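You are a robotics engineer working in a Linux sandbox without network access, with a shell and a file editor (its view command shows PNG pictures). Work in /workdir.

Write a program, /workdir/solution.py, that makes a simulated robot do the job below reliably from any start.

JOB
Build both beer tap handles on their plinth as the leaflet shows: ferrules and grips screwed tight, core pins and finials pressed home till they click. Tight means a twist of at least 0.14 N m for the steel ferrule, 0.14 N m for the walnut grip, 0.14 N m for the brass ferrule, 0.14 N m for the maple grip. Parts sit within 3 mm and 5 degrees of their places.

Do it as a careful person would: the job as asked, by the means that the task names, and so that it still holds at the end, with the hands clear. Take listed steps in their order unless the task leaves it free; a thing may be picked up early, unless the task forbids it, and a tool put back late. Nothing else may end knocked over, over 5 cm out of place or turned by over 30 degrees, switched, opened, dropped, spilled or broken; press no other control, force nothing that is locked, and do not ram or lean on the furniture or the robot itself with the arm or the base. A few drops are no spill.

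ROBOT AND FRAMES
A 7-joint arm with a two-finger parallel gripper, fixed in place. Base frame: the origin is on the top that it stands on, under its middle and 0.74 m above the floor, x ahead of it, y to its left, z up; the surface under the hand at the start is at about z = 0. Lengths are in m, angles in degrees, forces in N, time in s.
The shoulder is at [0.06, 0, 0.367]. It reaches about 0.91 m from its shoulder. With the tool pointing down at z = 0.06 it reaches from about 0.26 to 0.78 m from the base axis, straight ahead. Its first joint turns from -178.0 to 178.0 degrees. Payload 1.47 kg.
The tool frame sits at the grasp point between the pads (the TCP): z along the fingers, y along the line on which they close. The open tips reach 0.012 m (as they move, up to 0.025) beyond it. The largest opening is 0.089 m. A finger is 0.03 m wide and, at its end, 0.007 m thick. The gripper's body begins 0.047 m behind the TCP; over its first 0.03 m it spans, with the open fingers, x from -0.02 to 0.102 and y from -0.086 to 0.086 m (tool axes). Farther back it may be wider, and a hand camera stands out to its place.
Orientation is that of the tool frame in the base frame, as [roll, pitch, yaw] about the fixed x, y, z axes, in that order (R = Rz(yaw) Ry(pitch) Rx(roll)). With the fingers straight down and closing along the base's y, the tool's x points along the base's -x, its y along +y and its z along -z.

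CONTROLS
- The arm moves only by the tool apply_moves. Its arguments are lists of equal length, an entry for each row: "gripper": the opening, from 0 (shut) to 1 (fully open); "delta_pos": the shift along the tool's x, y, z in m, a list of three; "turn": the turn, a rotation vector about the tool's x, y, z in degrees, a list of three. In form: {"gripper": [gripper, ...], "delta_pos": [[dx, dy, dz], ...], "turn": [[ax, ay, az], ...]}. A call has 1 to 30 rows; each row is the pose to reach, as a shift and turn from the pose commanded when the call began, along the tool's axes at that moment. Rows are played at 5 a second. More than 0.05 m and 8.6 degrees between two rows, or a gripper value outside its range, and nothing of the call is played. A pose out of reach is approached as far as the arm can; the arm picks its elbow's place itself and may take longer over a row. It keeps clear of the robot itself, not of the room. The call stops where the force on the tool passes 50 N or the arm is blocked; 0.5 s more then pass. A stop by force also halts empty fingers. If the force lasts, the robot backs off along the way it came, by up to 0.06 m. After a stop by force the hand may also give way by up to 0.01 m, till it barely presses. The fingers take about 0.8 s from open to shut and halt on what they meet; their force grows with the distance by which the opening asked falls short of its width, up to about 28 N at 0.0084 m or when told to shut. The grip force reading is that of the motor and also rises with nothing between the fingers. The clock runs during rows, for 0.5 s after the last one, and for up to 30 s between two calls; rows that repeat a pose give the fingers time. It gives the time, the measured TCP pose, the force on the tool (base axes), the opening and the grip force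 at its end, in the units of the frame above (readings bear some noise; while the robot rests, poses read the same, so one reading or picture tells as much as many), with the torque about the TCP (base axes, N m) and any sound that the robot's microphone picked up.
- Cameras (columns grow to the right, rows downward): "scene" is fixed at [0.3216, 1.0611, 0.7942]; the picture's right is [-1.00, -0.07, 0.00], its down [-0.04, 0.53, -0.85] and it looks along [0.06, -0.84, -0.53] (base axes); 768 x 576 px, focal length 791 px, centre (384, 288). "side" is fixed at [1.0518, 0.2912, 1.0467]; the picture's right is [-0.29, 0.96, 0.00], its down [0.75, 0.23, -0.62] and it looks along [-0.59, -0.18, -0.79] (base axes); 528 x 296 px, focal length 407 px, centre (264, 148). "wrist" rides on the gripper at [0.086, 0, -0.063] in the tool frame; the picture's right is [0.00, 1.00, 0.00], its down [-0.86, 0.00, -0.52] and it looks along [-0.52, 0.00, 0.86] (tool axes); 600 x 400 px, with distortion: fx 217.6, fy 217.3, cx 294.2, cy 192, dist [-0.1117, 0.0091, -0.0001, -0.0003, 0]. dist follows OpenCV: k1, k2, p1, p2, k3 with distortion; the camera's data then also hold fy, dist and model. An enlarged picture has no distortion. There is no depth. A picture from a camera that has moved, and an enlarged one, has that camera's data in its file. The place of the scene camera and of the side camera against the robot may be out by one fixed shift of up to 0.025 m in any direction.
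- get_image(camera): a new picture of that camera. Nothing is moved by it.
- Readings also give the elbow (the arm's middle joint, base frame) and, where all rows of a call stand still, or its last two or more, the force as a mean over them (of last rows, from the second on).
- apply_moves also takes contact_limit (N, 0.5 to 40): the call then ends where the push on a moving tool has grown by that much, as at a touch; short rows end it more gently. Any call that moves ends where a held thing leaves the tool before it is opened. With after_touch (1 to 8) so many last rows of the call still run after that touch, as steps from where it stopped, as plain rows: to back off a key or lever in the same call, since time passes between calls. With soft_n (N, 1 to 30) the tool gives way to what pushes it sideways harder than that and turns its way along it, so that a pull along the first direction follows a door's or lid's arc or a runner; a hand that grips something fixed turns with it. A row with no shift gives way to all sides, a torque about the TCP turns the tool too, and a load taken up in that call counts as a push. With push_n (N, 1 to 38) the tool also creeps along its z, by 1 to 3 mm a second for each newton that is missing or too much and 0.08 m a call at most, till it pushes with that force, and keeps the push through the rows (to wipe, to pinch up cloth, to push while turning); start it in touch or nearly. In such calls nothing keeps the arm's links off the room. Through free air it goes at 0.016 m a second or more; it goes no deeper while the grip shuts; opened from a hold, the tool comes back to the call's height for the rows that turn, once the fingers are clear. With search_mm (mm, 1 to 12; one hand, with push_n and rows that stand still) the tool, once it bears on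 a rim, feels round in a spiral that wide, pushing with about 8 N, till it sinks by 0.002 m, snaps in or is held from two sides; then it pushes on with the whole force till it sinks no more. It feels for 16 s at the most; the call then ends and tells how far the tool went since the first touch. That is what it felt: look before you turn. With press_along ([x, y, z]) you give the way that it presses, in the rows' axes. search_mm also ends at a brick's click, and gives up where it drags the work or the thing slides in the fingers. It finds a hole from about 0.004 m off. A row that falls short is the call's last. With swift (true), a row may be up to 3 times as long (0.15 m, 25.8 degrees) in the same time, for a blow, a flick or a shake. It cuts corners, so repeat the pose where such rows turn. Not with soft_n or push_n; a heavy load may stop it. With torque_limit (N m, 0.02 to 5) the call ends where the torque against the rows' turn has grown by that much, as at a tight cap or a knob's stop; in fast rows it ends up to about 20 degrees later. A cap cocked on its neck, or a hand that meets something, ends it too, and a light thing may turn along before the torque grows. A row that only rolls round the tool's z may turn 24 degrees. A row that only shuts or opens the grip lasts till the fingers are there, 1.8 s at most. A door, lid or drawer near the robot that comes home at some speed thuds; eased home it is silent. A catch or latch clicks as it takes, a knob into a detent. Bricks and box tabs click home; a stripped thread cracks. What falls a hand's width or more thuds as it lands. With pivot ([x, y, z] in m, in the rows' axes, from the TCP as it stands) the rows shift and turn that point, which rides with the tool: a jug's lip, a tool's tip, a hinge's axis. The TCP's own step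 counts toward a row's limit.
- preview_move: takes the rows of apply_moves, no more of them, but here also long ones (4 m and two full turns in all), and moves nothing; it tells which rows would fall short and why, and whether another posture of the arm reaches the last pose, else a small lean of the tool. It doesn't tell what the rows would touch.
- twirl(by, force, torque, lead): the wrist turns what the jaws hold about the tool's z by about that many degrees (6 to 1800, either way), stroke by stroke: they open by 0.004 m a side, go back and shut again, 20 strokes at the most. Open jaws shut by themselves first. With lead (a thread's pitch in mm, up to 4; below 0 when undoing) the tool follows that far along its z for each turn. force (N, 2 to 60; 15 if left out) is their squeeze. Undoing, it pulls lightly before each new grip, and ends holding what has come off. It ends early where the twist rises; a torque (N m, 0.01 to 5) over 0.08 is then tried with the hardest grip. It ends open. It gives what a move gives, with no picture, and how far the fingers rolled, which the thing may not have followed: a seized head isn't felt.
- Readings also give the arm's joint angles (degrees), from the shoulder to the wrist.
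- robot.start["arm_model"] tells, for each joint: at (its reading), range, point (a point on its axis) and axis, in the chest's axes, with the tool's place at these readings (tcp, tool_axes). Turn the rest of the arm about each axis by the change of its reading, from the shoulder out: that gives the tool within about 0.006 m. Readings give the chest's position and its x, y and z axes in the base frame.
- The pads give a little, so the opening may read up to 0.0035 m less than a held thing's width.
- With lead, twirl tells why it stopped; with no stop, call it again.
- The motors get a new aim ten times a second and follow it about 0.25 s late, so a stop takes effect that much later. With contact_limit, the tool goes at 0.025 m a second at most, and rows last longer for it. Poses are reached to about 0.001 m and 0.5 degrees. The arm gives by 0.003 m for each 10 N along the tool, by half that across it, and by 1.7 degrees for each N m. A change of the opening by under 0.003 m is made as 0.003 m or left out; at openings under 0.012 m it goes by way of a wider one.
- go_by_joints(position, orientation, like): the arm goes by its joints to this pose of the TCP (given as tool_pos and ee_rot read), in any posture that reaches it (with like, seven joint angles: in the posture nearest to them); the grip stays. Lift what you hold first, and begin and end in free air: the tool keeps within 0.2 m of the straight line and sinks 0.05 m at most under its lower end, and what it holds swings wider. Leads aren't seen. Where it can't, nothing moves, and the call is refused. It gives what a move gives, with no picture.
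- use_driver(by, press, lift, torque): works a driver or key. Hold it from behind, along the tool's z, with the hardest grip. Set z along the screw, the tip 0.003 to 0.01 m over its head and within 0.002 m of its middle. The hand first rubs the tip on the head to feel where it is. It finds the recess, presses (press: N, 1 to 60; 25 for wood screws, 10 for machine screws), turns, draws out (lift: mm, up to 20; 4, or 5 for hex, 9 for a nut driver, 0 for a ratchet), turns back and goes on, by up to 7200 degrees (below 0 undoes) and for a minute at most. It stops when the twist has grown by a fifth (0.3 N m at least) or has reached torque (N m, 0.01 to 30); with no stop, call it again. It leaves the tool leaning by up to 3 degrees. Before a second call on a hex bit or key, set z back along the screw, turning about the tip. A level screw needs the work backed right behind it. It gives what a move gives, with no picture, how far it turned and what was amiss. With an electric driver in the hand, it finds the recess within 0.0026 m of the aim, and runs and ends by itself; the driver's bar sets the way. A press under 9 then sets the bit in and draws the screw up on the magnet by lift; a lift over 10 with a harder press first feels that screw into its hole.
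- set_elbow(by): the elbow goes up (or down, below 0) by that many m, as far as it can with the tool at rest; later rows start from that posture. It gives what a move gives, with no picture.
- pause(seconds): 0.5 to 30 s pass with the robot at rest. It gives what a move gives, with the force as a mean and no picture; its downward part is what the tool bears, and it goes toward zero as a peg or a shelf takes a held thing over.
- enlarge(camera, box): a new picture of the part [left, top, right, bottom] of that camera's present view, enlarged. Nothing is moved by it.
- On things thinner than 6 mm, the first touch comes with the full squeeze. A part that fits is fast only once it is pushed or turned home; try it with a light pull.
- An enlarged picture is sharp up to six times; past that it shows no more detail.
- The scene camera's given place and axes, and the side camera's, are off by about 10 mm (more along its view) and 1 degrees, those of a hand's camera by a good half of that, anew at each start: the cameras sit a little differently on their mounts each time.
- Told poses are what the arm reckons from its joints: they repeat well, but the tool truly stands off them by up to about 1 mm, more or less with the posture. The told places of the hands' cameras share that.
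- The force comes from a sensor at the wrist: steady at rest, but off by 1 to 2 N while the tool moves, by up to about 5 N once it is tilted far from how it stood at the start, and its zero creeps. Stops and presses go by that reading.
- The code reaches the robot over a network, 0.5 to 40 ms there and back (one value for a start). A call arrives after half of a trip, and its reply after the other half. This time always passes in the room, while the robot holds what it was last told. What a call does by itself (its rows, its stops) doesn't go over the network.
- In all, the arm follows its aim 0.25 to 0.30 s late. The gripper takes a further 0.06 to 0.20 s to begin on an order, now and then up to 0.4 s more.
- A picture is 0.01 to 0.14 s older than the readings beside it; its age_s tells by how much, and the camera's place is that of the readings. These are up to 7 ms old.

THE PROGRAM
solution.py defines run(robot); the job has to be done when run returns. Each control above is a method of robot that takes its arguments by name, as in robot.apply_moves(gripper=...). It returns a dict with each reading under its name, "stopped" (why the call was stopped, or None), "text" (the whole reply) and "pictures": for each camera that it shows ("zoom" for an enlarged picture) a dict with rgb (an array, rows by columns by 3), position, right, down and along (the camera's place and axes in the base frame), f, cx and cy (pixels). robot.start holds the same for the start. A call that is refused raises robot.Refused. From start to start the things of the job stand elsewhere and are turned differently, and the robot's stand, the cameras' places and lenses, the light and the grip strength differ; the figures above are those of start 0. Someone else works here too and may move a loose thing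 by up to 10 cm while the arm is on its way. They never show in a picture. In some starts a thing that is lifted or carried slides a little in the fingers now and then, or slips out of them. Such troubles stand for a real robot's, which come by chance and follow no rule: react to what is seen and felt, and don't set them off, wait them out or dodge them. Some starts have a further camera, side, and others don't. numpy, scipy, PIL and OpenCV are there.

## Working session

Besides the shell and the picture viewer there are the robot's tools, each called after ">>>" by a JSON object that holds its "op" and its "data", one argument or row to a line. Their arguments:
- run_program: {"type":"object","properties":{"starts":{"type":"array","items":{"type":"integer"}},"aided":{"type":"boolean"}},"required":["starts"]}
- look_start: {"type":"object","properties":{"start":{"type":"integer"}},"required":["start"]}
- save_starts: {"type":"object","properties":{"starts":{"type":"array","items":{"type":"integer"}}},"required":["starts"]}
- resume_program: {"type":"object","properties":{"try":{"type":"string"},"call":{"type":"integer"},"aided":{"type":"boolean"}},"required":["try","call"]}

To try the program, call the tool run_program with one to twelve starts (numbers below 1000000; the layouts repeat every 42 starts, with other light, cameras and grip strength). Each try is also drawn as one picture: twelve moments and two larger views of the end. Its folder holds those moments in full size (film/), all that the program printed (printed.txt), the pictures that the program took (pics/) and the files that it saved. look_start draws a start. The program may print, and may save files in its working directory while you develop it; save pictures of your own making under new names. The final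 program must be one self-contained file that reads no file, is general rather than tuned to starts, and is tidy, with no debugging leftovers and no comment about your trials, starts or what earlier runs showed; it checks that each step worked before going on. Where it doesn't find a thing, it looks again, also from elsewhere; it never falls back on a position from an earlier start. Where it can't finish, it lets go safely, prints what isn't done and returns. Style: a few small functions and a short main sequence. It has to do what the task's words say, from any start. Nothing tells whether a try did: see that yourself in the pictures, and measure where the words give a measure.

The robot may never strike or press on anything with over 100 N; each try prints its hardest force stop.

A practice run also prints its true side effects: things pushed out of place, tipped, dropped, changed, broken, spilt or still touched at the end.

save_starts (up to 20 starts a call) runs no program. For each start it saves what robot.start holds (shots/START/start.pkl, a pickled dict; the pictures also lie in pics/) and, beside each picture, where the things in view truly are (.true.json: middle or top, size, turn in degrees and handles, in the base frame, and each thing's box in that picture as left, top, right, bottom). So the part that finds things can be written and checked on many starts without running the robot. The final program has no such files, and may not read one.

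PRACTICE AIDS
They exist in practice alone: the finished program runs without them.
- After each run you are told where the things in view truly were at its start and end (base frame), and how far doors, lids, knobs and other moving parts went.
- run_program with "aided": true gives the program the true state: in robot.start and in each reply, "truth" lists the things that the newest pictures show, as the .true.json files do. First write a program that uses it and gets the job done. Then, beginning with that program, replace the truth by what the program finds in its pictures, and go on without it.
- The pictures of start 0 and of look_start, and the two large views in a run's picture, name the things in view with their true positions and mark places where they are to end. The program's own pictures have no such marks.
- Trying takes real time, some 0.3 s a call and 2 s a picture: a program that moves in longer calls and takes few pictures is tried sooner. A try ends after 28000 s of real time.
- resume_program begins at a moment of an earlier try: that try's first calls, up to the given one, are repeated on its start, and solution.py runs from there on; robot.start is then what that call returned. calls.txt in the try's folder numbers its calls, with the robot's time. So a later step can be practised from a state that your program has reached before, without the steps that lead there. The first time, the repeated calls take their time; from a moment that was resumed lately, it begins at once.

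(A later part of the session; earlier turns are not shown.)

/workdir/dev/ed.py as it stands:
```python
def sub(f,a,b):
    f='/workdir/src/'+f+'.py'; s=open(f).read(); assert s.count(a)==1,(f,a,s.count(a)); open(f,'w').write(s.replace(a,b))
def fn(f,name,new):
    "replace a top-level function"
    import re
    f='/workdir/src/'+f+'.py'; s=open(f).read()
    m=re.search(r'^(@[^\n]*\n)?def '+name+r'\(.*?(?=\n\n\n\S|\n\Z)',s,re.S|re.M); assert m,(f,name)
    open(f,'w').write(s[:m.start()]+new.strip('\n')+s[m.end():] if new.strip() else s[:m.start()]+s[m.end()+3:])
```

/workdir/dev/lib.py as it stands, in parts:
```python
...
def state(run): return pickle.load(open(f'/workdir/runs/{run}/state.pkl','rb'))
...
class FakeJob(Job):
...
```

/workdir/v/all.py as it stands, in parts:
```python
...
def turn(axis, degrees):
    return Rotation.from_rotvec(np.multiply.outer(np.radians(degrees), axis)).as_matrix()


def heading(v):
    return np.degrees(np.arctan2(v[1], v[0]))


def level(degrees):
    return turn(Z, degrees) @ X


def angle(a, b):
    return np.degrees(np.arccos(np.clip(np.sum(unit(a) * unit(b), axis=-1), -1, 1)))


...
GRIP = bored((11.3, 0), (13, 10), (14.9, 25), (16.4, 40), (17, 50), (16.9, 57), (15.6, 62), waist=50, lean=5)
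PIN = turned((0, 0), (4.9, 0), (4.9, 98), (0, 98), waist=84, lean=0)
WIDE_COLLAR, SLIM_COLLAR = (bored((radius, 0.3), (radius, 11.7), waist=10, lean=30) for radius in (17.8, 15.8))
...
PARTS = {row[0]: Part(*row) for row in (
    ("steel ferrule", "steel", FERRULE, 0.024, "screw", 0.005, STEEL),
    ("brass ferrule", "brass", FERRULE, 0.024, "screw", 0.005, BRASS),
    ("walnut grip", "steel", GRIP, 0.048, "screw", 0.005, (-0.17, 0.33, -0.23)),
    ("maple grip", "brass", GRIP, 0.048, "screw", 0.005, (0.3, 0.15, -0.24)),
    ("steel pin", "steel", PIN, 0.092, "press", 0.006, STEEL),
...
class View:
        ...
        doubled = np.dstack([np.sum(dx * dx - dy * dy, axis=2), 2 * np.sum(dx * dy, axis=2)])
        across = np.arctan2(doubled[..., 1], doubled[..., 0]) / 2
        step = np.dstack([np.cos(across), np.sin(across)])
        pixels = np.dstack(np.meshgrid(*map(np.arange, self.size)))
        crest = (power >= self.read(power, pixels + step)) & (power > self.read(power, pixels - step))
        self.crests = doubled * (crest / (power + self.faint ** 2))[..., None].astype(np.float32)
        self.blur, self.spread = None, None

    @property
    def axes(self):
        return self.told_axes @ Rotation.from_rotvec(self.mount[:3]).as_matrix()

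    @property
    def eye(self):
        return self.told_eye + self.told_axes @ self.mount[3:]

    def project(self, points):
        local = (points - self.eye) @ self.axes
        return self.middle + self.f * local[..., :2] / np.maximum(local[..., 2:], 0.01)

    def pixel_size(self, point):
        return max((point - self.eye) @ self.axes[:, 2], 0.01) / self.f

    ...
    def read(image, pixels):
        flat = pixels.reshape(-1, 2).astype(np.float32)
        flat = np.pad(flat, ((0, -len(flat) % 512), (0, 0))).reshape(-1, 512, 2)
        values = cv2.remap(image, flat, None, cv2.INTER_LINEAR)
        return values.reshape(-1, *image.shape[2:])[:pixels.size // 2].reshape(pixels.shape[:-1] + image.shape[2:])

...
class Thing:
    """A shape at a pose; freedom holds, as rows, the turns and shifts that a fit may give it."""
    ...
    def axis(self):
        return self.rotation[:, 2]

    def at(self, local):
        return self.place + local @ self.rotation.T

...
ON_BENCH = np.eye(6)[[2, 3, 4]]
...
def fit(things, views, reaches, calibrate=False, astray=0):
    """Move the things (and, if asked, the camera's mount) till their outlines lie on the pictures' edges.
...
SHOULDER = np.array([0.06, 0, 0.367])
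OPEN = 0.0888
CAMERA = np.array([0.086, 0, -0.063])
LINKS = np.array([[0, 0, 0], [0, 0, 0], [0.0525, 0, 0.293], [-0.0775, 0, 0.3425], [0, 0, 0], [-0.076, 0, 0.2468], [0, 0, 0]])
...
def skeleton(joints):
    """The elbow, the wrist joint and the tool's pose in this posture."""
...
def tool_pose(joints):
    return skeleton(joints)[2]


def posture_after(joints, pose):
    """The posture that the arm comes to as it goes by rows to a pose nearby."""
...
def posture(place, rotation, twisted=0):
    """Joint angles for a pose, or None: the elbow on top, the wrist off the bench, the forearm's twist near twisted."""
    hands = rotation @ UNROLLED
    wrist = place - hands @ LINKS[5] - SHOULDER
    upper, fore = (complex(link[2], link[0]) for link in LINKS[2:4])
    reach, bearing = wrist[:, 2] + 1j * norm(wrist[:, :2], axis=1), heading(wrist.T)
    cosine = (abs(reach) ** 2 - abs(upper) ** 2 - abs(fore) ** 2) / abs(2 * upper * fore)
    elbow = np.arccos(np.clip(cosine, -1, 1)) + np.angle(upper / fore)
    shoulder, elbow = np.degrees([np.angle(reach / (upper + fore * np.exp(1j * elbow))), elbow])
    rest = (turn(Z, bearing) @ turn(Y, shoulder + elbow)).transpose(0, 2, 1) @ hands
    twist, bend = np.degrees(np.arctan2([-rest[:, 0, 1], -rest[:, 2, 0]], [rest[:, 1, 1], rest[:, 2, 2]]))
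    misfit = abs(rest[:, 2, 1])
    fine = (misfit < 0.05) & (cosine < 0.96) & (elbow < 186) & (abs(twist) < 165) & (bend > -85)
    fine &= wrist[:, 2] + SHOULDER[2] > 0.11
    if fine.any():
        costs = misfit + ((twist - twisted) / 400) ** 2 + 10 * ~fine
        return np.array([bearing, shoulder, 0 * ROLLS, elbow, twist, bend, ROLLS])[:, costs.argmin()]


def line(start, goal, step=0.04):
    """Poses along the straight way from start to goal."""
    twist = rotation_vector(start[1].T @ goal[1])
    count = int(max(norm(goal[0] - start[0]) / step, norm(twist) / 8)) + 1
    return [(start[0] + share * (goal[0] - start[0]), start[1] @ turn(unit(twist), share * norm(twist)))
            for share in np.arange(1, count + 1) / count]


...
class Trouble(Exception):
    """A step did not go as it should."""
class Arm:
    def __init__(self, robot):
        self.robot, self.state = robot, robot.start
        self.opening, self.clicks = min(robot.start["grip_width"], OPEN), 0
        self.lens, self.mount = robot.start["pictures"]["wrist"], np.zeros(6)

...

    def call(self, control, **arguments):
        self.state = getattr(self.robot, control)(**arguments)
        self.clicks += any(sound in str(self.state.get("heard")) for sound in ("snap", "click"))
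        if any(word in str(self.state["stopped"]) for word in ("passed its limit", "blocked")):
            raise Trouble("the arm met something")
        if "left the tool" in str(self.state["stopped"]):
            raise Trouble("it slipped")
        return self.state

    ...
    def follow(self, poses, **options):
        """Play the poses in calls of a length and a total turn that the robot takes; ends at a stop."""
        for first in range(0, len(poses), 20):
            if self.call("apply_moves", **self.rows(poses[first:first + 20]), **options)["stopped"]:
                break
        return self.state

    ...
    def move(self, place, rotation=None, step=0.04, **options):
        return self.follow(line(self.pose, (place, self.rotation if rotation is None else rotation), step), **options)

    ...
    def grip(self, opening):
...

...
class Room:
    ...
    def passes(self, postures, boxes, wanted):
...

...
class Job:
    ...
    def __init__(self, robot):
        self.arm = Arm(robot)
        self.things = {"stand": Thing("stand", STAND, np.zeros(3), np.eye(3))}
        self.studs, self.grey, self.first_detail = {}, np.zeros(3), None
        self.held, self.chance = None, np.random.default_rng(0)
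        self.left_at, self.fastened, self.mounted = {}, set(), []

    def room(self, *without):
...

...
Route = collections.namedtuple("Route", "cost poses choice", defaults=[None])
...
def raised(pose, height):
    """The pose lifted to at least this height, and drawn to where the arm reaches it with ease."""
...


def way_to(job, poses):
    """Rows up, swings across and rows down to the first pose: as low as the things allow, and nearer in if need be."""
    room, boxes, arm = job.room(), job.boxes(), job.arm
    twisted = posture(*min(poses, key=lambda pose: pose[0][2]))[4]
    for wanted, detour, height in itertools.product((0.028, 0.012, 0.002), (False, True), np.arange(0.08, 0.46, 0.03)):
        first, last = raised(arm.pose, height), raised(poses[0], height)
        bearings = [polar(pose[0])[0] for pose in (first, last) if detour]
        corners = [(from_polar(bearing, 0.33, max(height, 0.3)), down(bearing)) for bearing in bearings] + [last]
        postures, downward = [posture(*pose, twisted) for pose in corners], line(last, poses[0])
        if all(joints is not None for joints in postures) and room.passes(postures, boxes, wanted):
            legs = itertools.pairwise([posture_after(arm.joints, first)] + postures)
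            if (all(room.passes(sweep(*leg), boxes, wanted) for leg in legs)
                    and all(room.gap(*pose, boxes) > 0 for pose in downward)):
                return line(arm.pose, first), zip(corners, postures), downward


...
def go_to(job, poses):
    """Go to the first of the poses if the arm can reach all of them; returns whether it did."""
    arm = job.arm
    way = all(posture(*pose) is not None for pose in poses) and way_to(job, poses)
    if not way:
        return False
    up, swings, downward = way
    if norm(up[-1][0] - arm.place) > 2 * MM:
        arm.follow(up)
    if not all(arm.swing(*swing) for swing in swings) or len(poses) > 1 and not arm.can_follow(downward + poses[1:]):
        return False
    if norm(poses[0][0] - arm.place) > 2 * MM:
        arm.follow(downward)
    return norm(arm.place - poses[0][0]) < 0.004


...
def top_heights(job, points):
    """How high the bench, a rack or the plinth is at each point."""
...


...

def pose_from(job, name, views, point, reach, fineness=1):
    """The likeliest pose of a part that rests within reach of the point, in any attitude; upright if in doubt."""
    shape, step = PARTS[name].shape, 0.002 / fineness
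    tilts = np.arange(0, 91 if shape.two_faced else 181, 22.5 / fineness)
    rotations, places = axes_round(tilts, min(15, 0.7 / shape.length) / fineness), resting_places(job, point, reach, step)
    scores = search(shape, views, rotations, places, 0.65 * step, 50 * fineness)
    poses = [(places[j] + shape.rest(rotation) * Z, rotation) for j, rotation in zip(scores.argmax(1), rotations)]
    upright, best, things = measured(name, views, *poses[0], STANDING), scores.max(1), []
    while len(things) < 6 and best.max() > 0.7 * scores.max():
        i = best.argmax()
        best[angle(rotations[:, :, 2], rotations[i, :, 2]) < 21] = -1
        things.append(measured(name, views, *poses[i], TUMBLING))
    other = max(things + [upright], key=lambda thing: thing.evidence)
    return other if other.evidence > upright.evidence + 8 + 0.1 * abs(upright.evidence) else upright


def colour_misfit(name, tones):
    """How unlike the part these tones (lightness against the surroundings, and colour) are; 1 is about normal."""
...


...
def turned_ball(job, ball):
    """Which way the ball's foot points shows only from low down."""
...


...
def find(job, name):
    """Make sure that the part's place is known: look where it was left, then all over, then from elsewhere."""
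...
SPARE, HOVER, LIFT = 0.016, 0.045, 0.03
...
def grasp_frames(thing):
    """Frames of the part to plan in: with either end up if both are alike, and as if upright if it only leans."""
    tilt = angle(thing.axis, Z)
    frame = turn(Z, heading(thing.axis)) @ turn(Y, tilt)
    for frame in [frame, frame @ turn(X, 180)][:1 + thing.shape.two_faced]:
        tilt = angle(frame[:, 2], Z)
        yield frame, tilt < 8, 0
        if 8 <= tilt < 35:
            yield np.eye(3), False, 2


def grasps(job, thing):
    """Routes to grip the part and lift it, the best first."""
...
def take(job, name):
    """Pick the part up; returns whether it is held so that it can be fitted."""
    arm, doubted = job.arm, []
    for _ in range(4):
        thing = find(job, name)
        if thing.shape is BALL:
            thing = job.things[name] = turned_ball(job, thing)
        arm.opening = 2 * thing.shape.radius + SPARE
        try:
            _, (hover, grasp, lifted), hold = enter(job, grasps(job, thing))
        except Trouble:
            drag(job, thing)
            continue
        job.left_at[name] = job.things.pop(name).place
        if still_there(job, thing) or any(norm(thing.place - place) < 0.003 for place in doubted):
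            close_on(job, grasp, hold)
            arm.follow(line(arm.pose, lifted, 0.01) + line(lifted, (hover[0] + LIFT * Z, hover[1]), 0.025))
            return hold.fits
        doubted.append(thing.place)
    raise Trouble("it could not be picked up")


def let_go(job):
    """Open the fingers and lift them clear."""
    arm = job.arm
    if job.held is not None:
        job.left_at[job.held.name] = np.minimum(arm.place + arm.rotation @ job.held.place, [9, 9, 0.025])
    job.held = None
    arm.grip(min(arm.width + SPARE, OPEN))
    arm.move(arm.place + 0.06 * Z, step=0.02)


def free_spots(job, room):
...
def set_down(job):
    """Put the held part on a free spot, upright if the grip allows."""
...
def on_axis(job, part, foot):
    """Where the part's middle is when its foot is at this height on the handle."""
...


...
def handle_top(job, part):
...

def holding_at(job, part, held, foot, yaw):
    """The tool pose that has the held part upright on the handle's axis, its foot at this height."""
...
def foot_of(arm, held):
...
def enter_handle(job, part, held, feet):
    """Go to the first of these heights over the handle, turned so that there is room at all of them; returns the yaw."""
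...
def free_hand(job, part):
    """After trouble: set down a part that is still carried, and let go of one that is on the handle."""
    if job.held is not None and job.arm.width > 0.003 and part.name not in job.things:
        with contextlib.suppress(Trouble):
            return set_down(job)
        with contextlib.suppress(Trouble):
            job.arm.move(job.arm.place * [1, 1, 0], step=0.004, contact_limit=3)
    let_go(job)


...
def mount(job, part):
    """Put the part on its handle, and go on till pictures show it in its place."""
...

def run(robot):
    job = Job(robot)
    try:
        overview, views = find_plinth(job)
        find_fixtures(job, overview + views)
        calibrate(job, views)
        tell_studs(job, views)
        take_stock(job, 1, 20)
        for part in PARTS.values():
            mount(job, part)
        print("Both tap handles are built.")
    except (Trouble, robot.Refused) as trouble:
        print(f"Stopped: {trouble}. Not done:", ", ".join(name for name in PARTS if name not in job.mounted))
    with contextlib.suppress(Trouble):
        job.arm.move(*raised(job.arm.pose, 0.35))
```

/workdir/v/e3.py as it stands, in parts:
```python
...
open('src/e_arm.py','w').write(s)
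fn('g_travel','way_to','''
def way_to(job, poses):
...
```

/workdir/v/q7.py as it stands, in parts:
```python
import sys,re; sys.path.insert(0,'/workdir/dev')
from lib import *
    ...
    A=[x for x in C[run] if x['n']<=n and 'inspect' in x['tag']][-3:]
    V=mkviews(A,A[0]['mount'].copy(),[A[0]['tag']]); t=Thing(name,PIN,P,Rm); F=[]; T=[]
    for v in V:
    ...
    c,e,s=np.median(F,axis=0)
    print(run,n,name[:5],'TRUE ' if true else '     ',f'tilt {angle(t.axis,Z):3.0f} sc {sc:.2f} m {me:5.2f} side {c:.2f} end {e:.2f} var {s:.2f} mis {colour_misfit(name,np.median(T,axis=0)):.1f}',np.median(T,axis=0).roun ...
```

```bash
cd /workdir && cat dev/ed.py && cat > v/e1.py <<'E'
import sys; sys.path.insert(0,'/workdir/dev')
from ed import sub,fn
sub('c_models','(0, 98), waist=84, lean=0)','(0, 98), waist=62, lean=0)')
# --- arm
sub('e_arm','OPEN = 0.0888\n','MAST = np.array([-0.09, 0.19])\nOPEN = 0.0888\n')
sub('e_arm','(bend > -85)','(bend > -78)')
sub('e_arm','def line(start','''def past_the_mast(joints):
    """The posture with the elbow swung aside where it would come near the mast of the robot's stand."""
    pose, swivel = tool_pose(joints), np.array([5, 0, -6, 0, -4, 0, 3]) * np.sign(joints[0] + 58.5)
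    for _ in range(10):
        if joints[1] < -43 and norm(skeleton(joints)[0][:2] - MAST) < 0.135:
            joints = posture_after(joints + swivel, pose)
    return joints


def line(start''')
sub('e_arm','''        self.state = getattr(self.robot, control)(**arguments)
''','''        self.came_from, self.state = self.place, getattr(self.robot, control)(**arguments)
''')
sub('e_arm','self.opening, self.clicks = min(robot.start["grip_width"], OPEN), 0','self.opening, self.clicks, self.came_from = min(self.width, OPEN), 0, self.place')
sub('e_arm','''        if "left the tool" in str(self.state["stopped"]):
''','''        if self.slipped:
''')
sub('e_arm','''    def call(self, control''','''    @property
    def slipped(self):
        return "left the tool" in str(self.state["stopped"])

    def call(self, control''')
# --- travel
sub('g_travel','''        if all(joints is not None for joints in postures) and room.passes(postures, boxes, wanted):
''','''        if all(joints is not None for joints in postures) and room.passes(postures, boxes, wanted):
            postures = [past_the_mast(joints) for joints in postures]
''')
sub('g_travel','''    way = all(posture(*pose) is not None for pose in poses) and way_to(job, poses)
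    if not way:
        return False
''','''    if any(posture(*pose) is None for pose in poses):
        return False
    way = way_to(job, poses)
    if not way and abs(arm.joints[2]) > 40:
        arm.move(*raised(arm.pose, 0.35))
        arm.call("set_elbow", by=0.3)
        way = way_to(job, poses)
    if not way:
        return False
''')
sub('g_travel','self.left_at, self.fastened, self.mounted = {}, set(), []','self.left_at, self.foot_at, self.fastened, self.mounted = {}, -Z, set(), []')
# --- parts
sub('i_parts','''    other = max(things + [upright], key=lambda thing: thing.evidence)
''','''    other = max(things + [upright], key=lambda thing: thing.evidence)
    if shape is PIN and abs(other.axis[2]) < 0.09:
        return laid_flat(job, other, views)
''')
sub('i_parts','def pose_from(','''def laid_flat(job, pin, views):
    """A pin that looks nearly level is taken to lie flat."""
    place = np.r_[pin.place[:2], top_heights(job, pin.place[None]) + PIN.radius]
    flat = Thing(pin.name, PIN, place, turn(Z, heading(pin.axis)) @ turn(Y, 90), ON_BENCH)
    fit([flat], views, [2, 2, 1.5, 1.5, 1, 1])
    return flat if abs(place[2] - pin.place[2]) < 0.006 else pin


def pose_from(''')
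fn('i_parts','merit','''def tones_round(view, point, radius):
    return view.read(view.tones, view.project(point) + level(np.arange(0, 360, 20))[:, :2] * radius / view.pixel_size(point))


def end_contrast(view, pin):
    """How much the tones change across the less distinct end of the pin."""
    tones = np.array([tones_round(view, pin.at(along * Z), 0.003) for along in (-0.057, -0.042, 0.042, 0.057)])
    return norm(tones[1::2] - tones[::2], axis=2).mean(1).min()


def merit(job, thing, views):
    """How well both outline and colour fit.

    A standing pin has its foot hidden and mirrors the wood in all but its top. Any straight edge is like a lying pin,
    except that it has no ends.
    """
    spot, allowance, tones = thing.place, 0, []
    if thing.shape is PIN and angle(thing.axis, Z) < 10:
        spot, allowance = spot + 0.047 * Z, 0.15
    elif thing.shape is PIN:
        allowance = min(np.median([end_contrast(view, thing) for view in views]), 0.25) - 0.18
    for view in views:
        inner, outer = (np.median(tones_round(view, spot, radius), axis=0)
                        for radius in (min(0.008, thing.shape.radius / 2 + 0.001), 0.03))
        tones.append(inner - job.grey - [outer[0], 0, 0])
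    return thing.score + allowance - 0.03 * colour_misfit(thing.name, np.median(tones, axis=0))
''')
# --- grasp
sub('k_grasp','''    """Frames of the part to plan in: with either end up if both are alike, and as if upright if it only leans."""''','''    """Frames of the part to plan in: with either end up if both will do, and as if upright if it only leans."""''')
sub('k_grasp','[:1 + thing.shape.two_faced]','[:1 + (thing.shape.two_faced and thing.shape is not PIN)]')
sub('k_grasp','''            thing = job.things[name] = turned_ball(job, thing)
''','''            thing = job.things[name] = turned_ball(job, thing)
        if thing.shape is PIN and (job.foot_at - thing.place) @ thing.axis > 0:
            thing.rotation = thing.rotation @ turn(X, 180)
''')
fn('k_grasp','let_go','''def let_go(job):
    """Open the fingers and lift them clear; note where the part and its foot are to be expected if it is loose."""
    arm, held = job.arm, job.held
    if held is not None:
        job.left_at[held.name] = np.minimum(arm.place + arm.rotation @ held.place, [9, 9, 0.025])
        job.foot_at = (arm.came_from + arm.rotation @ held.at(-held.shape.length / 2 * Z)) * [1, 1, 0]
    job.held = None
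    arm.grip(min(arm.width + SPARE, OPEN))
    arm.move(arm.place + 0.06 * Z, step=0.02)
''')
# --- build
fn('l_build','seat','''def goes_on(job, part, yaw):
    """Lower the part onto the handle's top, feeling round for the fit; returns whether it went on."""
    arm, top = job.arm, handle_top(job, part)
    arm.move(*holding_at(job, part, job.held, top - 0.007, yaw), step=0.0015, contact_limit=3)
    if foot_of(arm, job.held) > top - 0.004:
        arm.follow([arm.pose] * 2, push_n=4, search_mm=5, press_along=(-Z @ arm.rotation).tolist())
    return foot_of(arm, job.held) < top - 0.003


def touch_off(job, part, yaw):
    """Feel how far the part has slid in the fingers, by setting it on the handle's top a little to the side."""
    arm, held, top = job.arm, job.held, handle_top(job, part)
    above, rotation = holding_at(job, part, held, foot_of(arm, held) + 0.018, yaw)
    aside = above + 0.008 * rotation[:, 1]
    arm.follow(line(arm.pose, (above, rotation), 0.005) + [(aside, rotation)] * 2)
    arm.move(aside - 0.024 * Z, step=0.0013, contact_limit=3)
    held.place = held.place + (top - foot_of(arm, held)) * Z @ rotation
    arm.follow([(arm.place + 0.008 * Z, rotation)] * 2 + [holding_at(job, part, held, top + 0.008, yaw)])


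def seat(job, part):
    """Thread the held part onto the stud or pin, or into the bore, and lower it as far as it slides."""
    arm, top = job.arm, handle_top(job, part)
    rests = part.home + part.travel
    lowest = max(rests, top - 0.042 - job.held.place[2] - part.shape.length / 2)
    yaw = enter_handle(job, part, job.held, [top + 0.021, lowest])
    if not goes_on(job, part, yaw):
        touch_off(job, part, yaw)
        if not goes_on(job, part, yaw):
            raise Trouble("it does not go on")
    job.things[part.name] = Thing(part.name, part.shape, on_axis(job, part, rests), np.eye(3))
    arm.move(*holding_at(job, part, job.held, foot_of(arm, job.held), yaw))
    arm.move(*holding_at(job, part, job.held, lowest, yaw), step=0.002 if lowest > top - 0.02 else 0.004, contact_limit=4)
''')
sub('l_build','if job.held is not None and job.arm.width > 0.003 and part.name','if job.held is not None and job.arm.width > 0.003 and not job.arm.slipped and part.name')
sub('l_build','def run(robot):','''def grasp_cost(job, thing):
    return next(grasps(job, thing), Route(np.inf, None)).cost


def make_room(job):
    """Move those parts into the open that the growing handles would shut in before their turn comes."""
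    built = {}
    for name, part in PARTS.items():
        thing, later = job.things.get(name), copy.copy(job)
        later.things = job.things | built
        built[name] = Thing(name, part.shape, on_axis(job, part, part.home), np.eye(3))
        if thing and name not in job.mounted and (cost := grasp_cost(later, thing)) > 3 and cost > grasp_cost(job, thing) + 2:
            try:
                take(job, name)
                set_down(job)
                find(job, name)
            except Trouble:
                free_hand(job, part)


def run(robot):''')
sub('l_build','''        for part in PARTS.values():
            mount(job, part)
''','''        for part in PARTS.values():
            if part.name == "walnut grip":
                make_room(job)
            mount(job, part)
''')
E
python3 v/e1.py && sed -i 's/mkviews(A,A\[0\]/mkviews(A,A[0]/' v/q7.py && python3 - <<'E'
s=open('/workdir/v/q7.py').read()
s=s.replace("t=Thing(name,PIN,P,Rm); F","t=Thing(name,PIN,P,Rm); t.score=sc; job=FakeJob(A[0]['things']); job.grey=A[0]['grey']; t=laid_flat(job,t,V) if abs(t.axis[2])<.09 else t; sc=t.score; me=merit(job,t,V); F").replace("np.median(T,axis=0).round(2) if true","t.place if true")
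open('/workdir/v/q7.py','w').write(s)
E
python3 v/q7.py | awk '/TRUE/ || /steel/ || $9>0'
```

```text
def sub(f,a,b):
    f='/workdir/src/'+f+'.py'; s=open(f).read(); assert s.count(a)==1,(f,a,s.count(a)); open(f,'w').write(s.replace(a,b))
def fn(f,name,new):
    "replace a top-level function"
    import re
    f='/workdir/src/'+f+'.py'; s=open(f).read()
    m=re.search(r'^(@[^\n]*\n)?def '+name+r'\(.*?(?=\n\n\n\S|\n\Z)',s,re.S|re.M); assert m,(f,name)
    open(f,'w').write(s[:m.start()]+new.strip('\n')+s[m.end():] if new.strip() else s[:m.start()]+s[m.end()+3:])
022_start9 670 steel       tilt  90 sc 0.40 m  0.15 side 0.27 end 0.04 var 0.02 mis 3.9 
022_start9 696 steel       tilt  90 sc 0.13 m -0.17 side 0.08 end 0.03 var 0.16 mis 5.5 
022_start9 702 steel       tilt  90 sc 0.28 m  0.04 side 0.08 end 0.02 var 0.16 mis 3.1 
022_start9 754 steel       tilt  44 sc 0.37 m  0.14 side 0.42 end 0.01 var 0.18 mis 1.4 
022_start9 782 steel       tilt  90 sc 0.59 m  0.56 side 0.60 end 0.37 var 0.02 mis 3.4 
022_start9 788 steel       tilt  71 sc 0.40 m  0.17 side 0.31 end 0.01 var 0.05 mis 2.2 
022_start9 811 steel       tilt  84 sc 0.42 m  0.39 side 0.59 end 0.26 var 0.03 mis 3.5 
022_start9 873 steel       tilt  90 sc 0.40 m  0.12 side 0.24 end 0.04 var 0.02 mis 4.2 
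022_start9 879 steel       tilt  68 sc 0.34 m  0.03 side 0.54 end 0.04 var 0.13 mis 7.9 
022_start9 885 steel       tilt  71 sc 0.37 m  0.11 side 0.55 end 0.07 var 0.09 mis 2.7 
022_start9 891 steel       tilt  68 sc 0.33 m -0.00 side 0.45 end 0.10 var 0.07 mis 9.3 
022_start9 897 steel       tilt  90 sc 0.26 m -0.15 side 0.06 end 0.03 var 0.04 mis 8.2 
022_start9 955 steel       tilt  44 sc 0.37 m  0.17 side 0.39 end 0.01 var 0.05 mis 1.4 
022_start9 978 steel TRUE  tilt  90 sc 0.60 m  0.58 side 0.24 end 0.19 var 0.05 mis 0.1 [ 0.5741 -0.0399  0.0049]
024_start6 528 brass TRUE  tilt  90 sc 0.44 m  0.44 side 0.84 end 0.93 var 0.26 mis 2.1 [0.3358 0.3594 0.0049]
024_start6 595 brass TRUE  tilt  90 sc 0.68 m  0.71 side 0.88 end 0.93 var 0.05 mis 1.6 [0.3347 0.3587 0.0049]
024_start6 601 brass       tilt  89 sc 0.38 m  0.01 side 0.46 end 0.14 var 0.18 mis 10.6 
024_start6 710 brass       tilt  90 sc 0.38 m  0.04 side 0.50 end 0.16 var 0.15 mis 10.5 
024_start6 802 brass TRUE  tilt  90 sc 0.43 m  0.44 side 0.89 end 0.94 var 0.23 mis 1.9 [0.3357 0.3589 0.0049]
024_start6 808 brass TRUE  tilt  90 sc 0.45 m  0.45 side 0.84 end 0.92 var 0.27 mis 2.0 [0.3359 0.3599 0.0049]
024_start6 1012 brass TRUE  tilt  90 sc 0.42 m  0.42 side 0.85 end 0.91 var 0.28 mis 2.1 [0.3356 0.3601 0.0049]
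024_start6 1018 brass TRUE  tilt  90 sc 0.42 m  0.41 side 0.85 end 0.92 var 0.26 mis 2.0 [0.3357 0.3592 0.0049]
024_start6 1221 brass TRUE  tilt  90 sc 0.43 m  0.44 side 0.86 end 0.93 var 0.27 mis 2.1 [0.3357 0.3598 0.0049]
024_start6 1439 brass TRUE  tilt  90 sc 0.57 m  0.60 side 0.91 end 0.91 var 0.04 mis 1.8 [0.3335 0.3608 0.0049]
024_start6 1445 brass TRUE  tilt  90 sc 0.57 m  0.59 side 0.81 end 0.87 var 0.04 mis 1.6 [0.3371 0.3597 0.0049]
024_start14 437 brass TRUE  tilt  90 sc 0.58 m  0.61 side 0.91 end 1.16 var 0.06 mis 1.9 [ 0.4765 -0.0551  0.0049]
024_start14 497 brass TRUE  tilt  90 sc 0.37 m  0.40 side 0.96 end 0.87 var 0.20 mis 1.5 [ 0.4752 -0.0545  0.0049]
```

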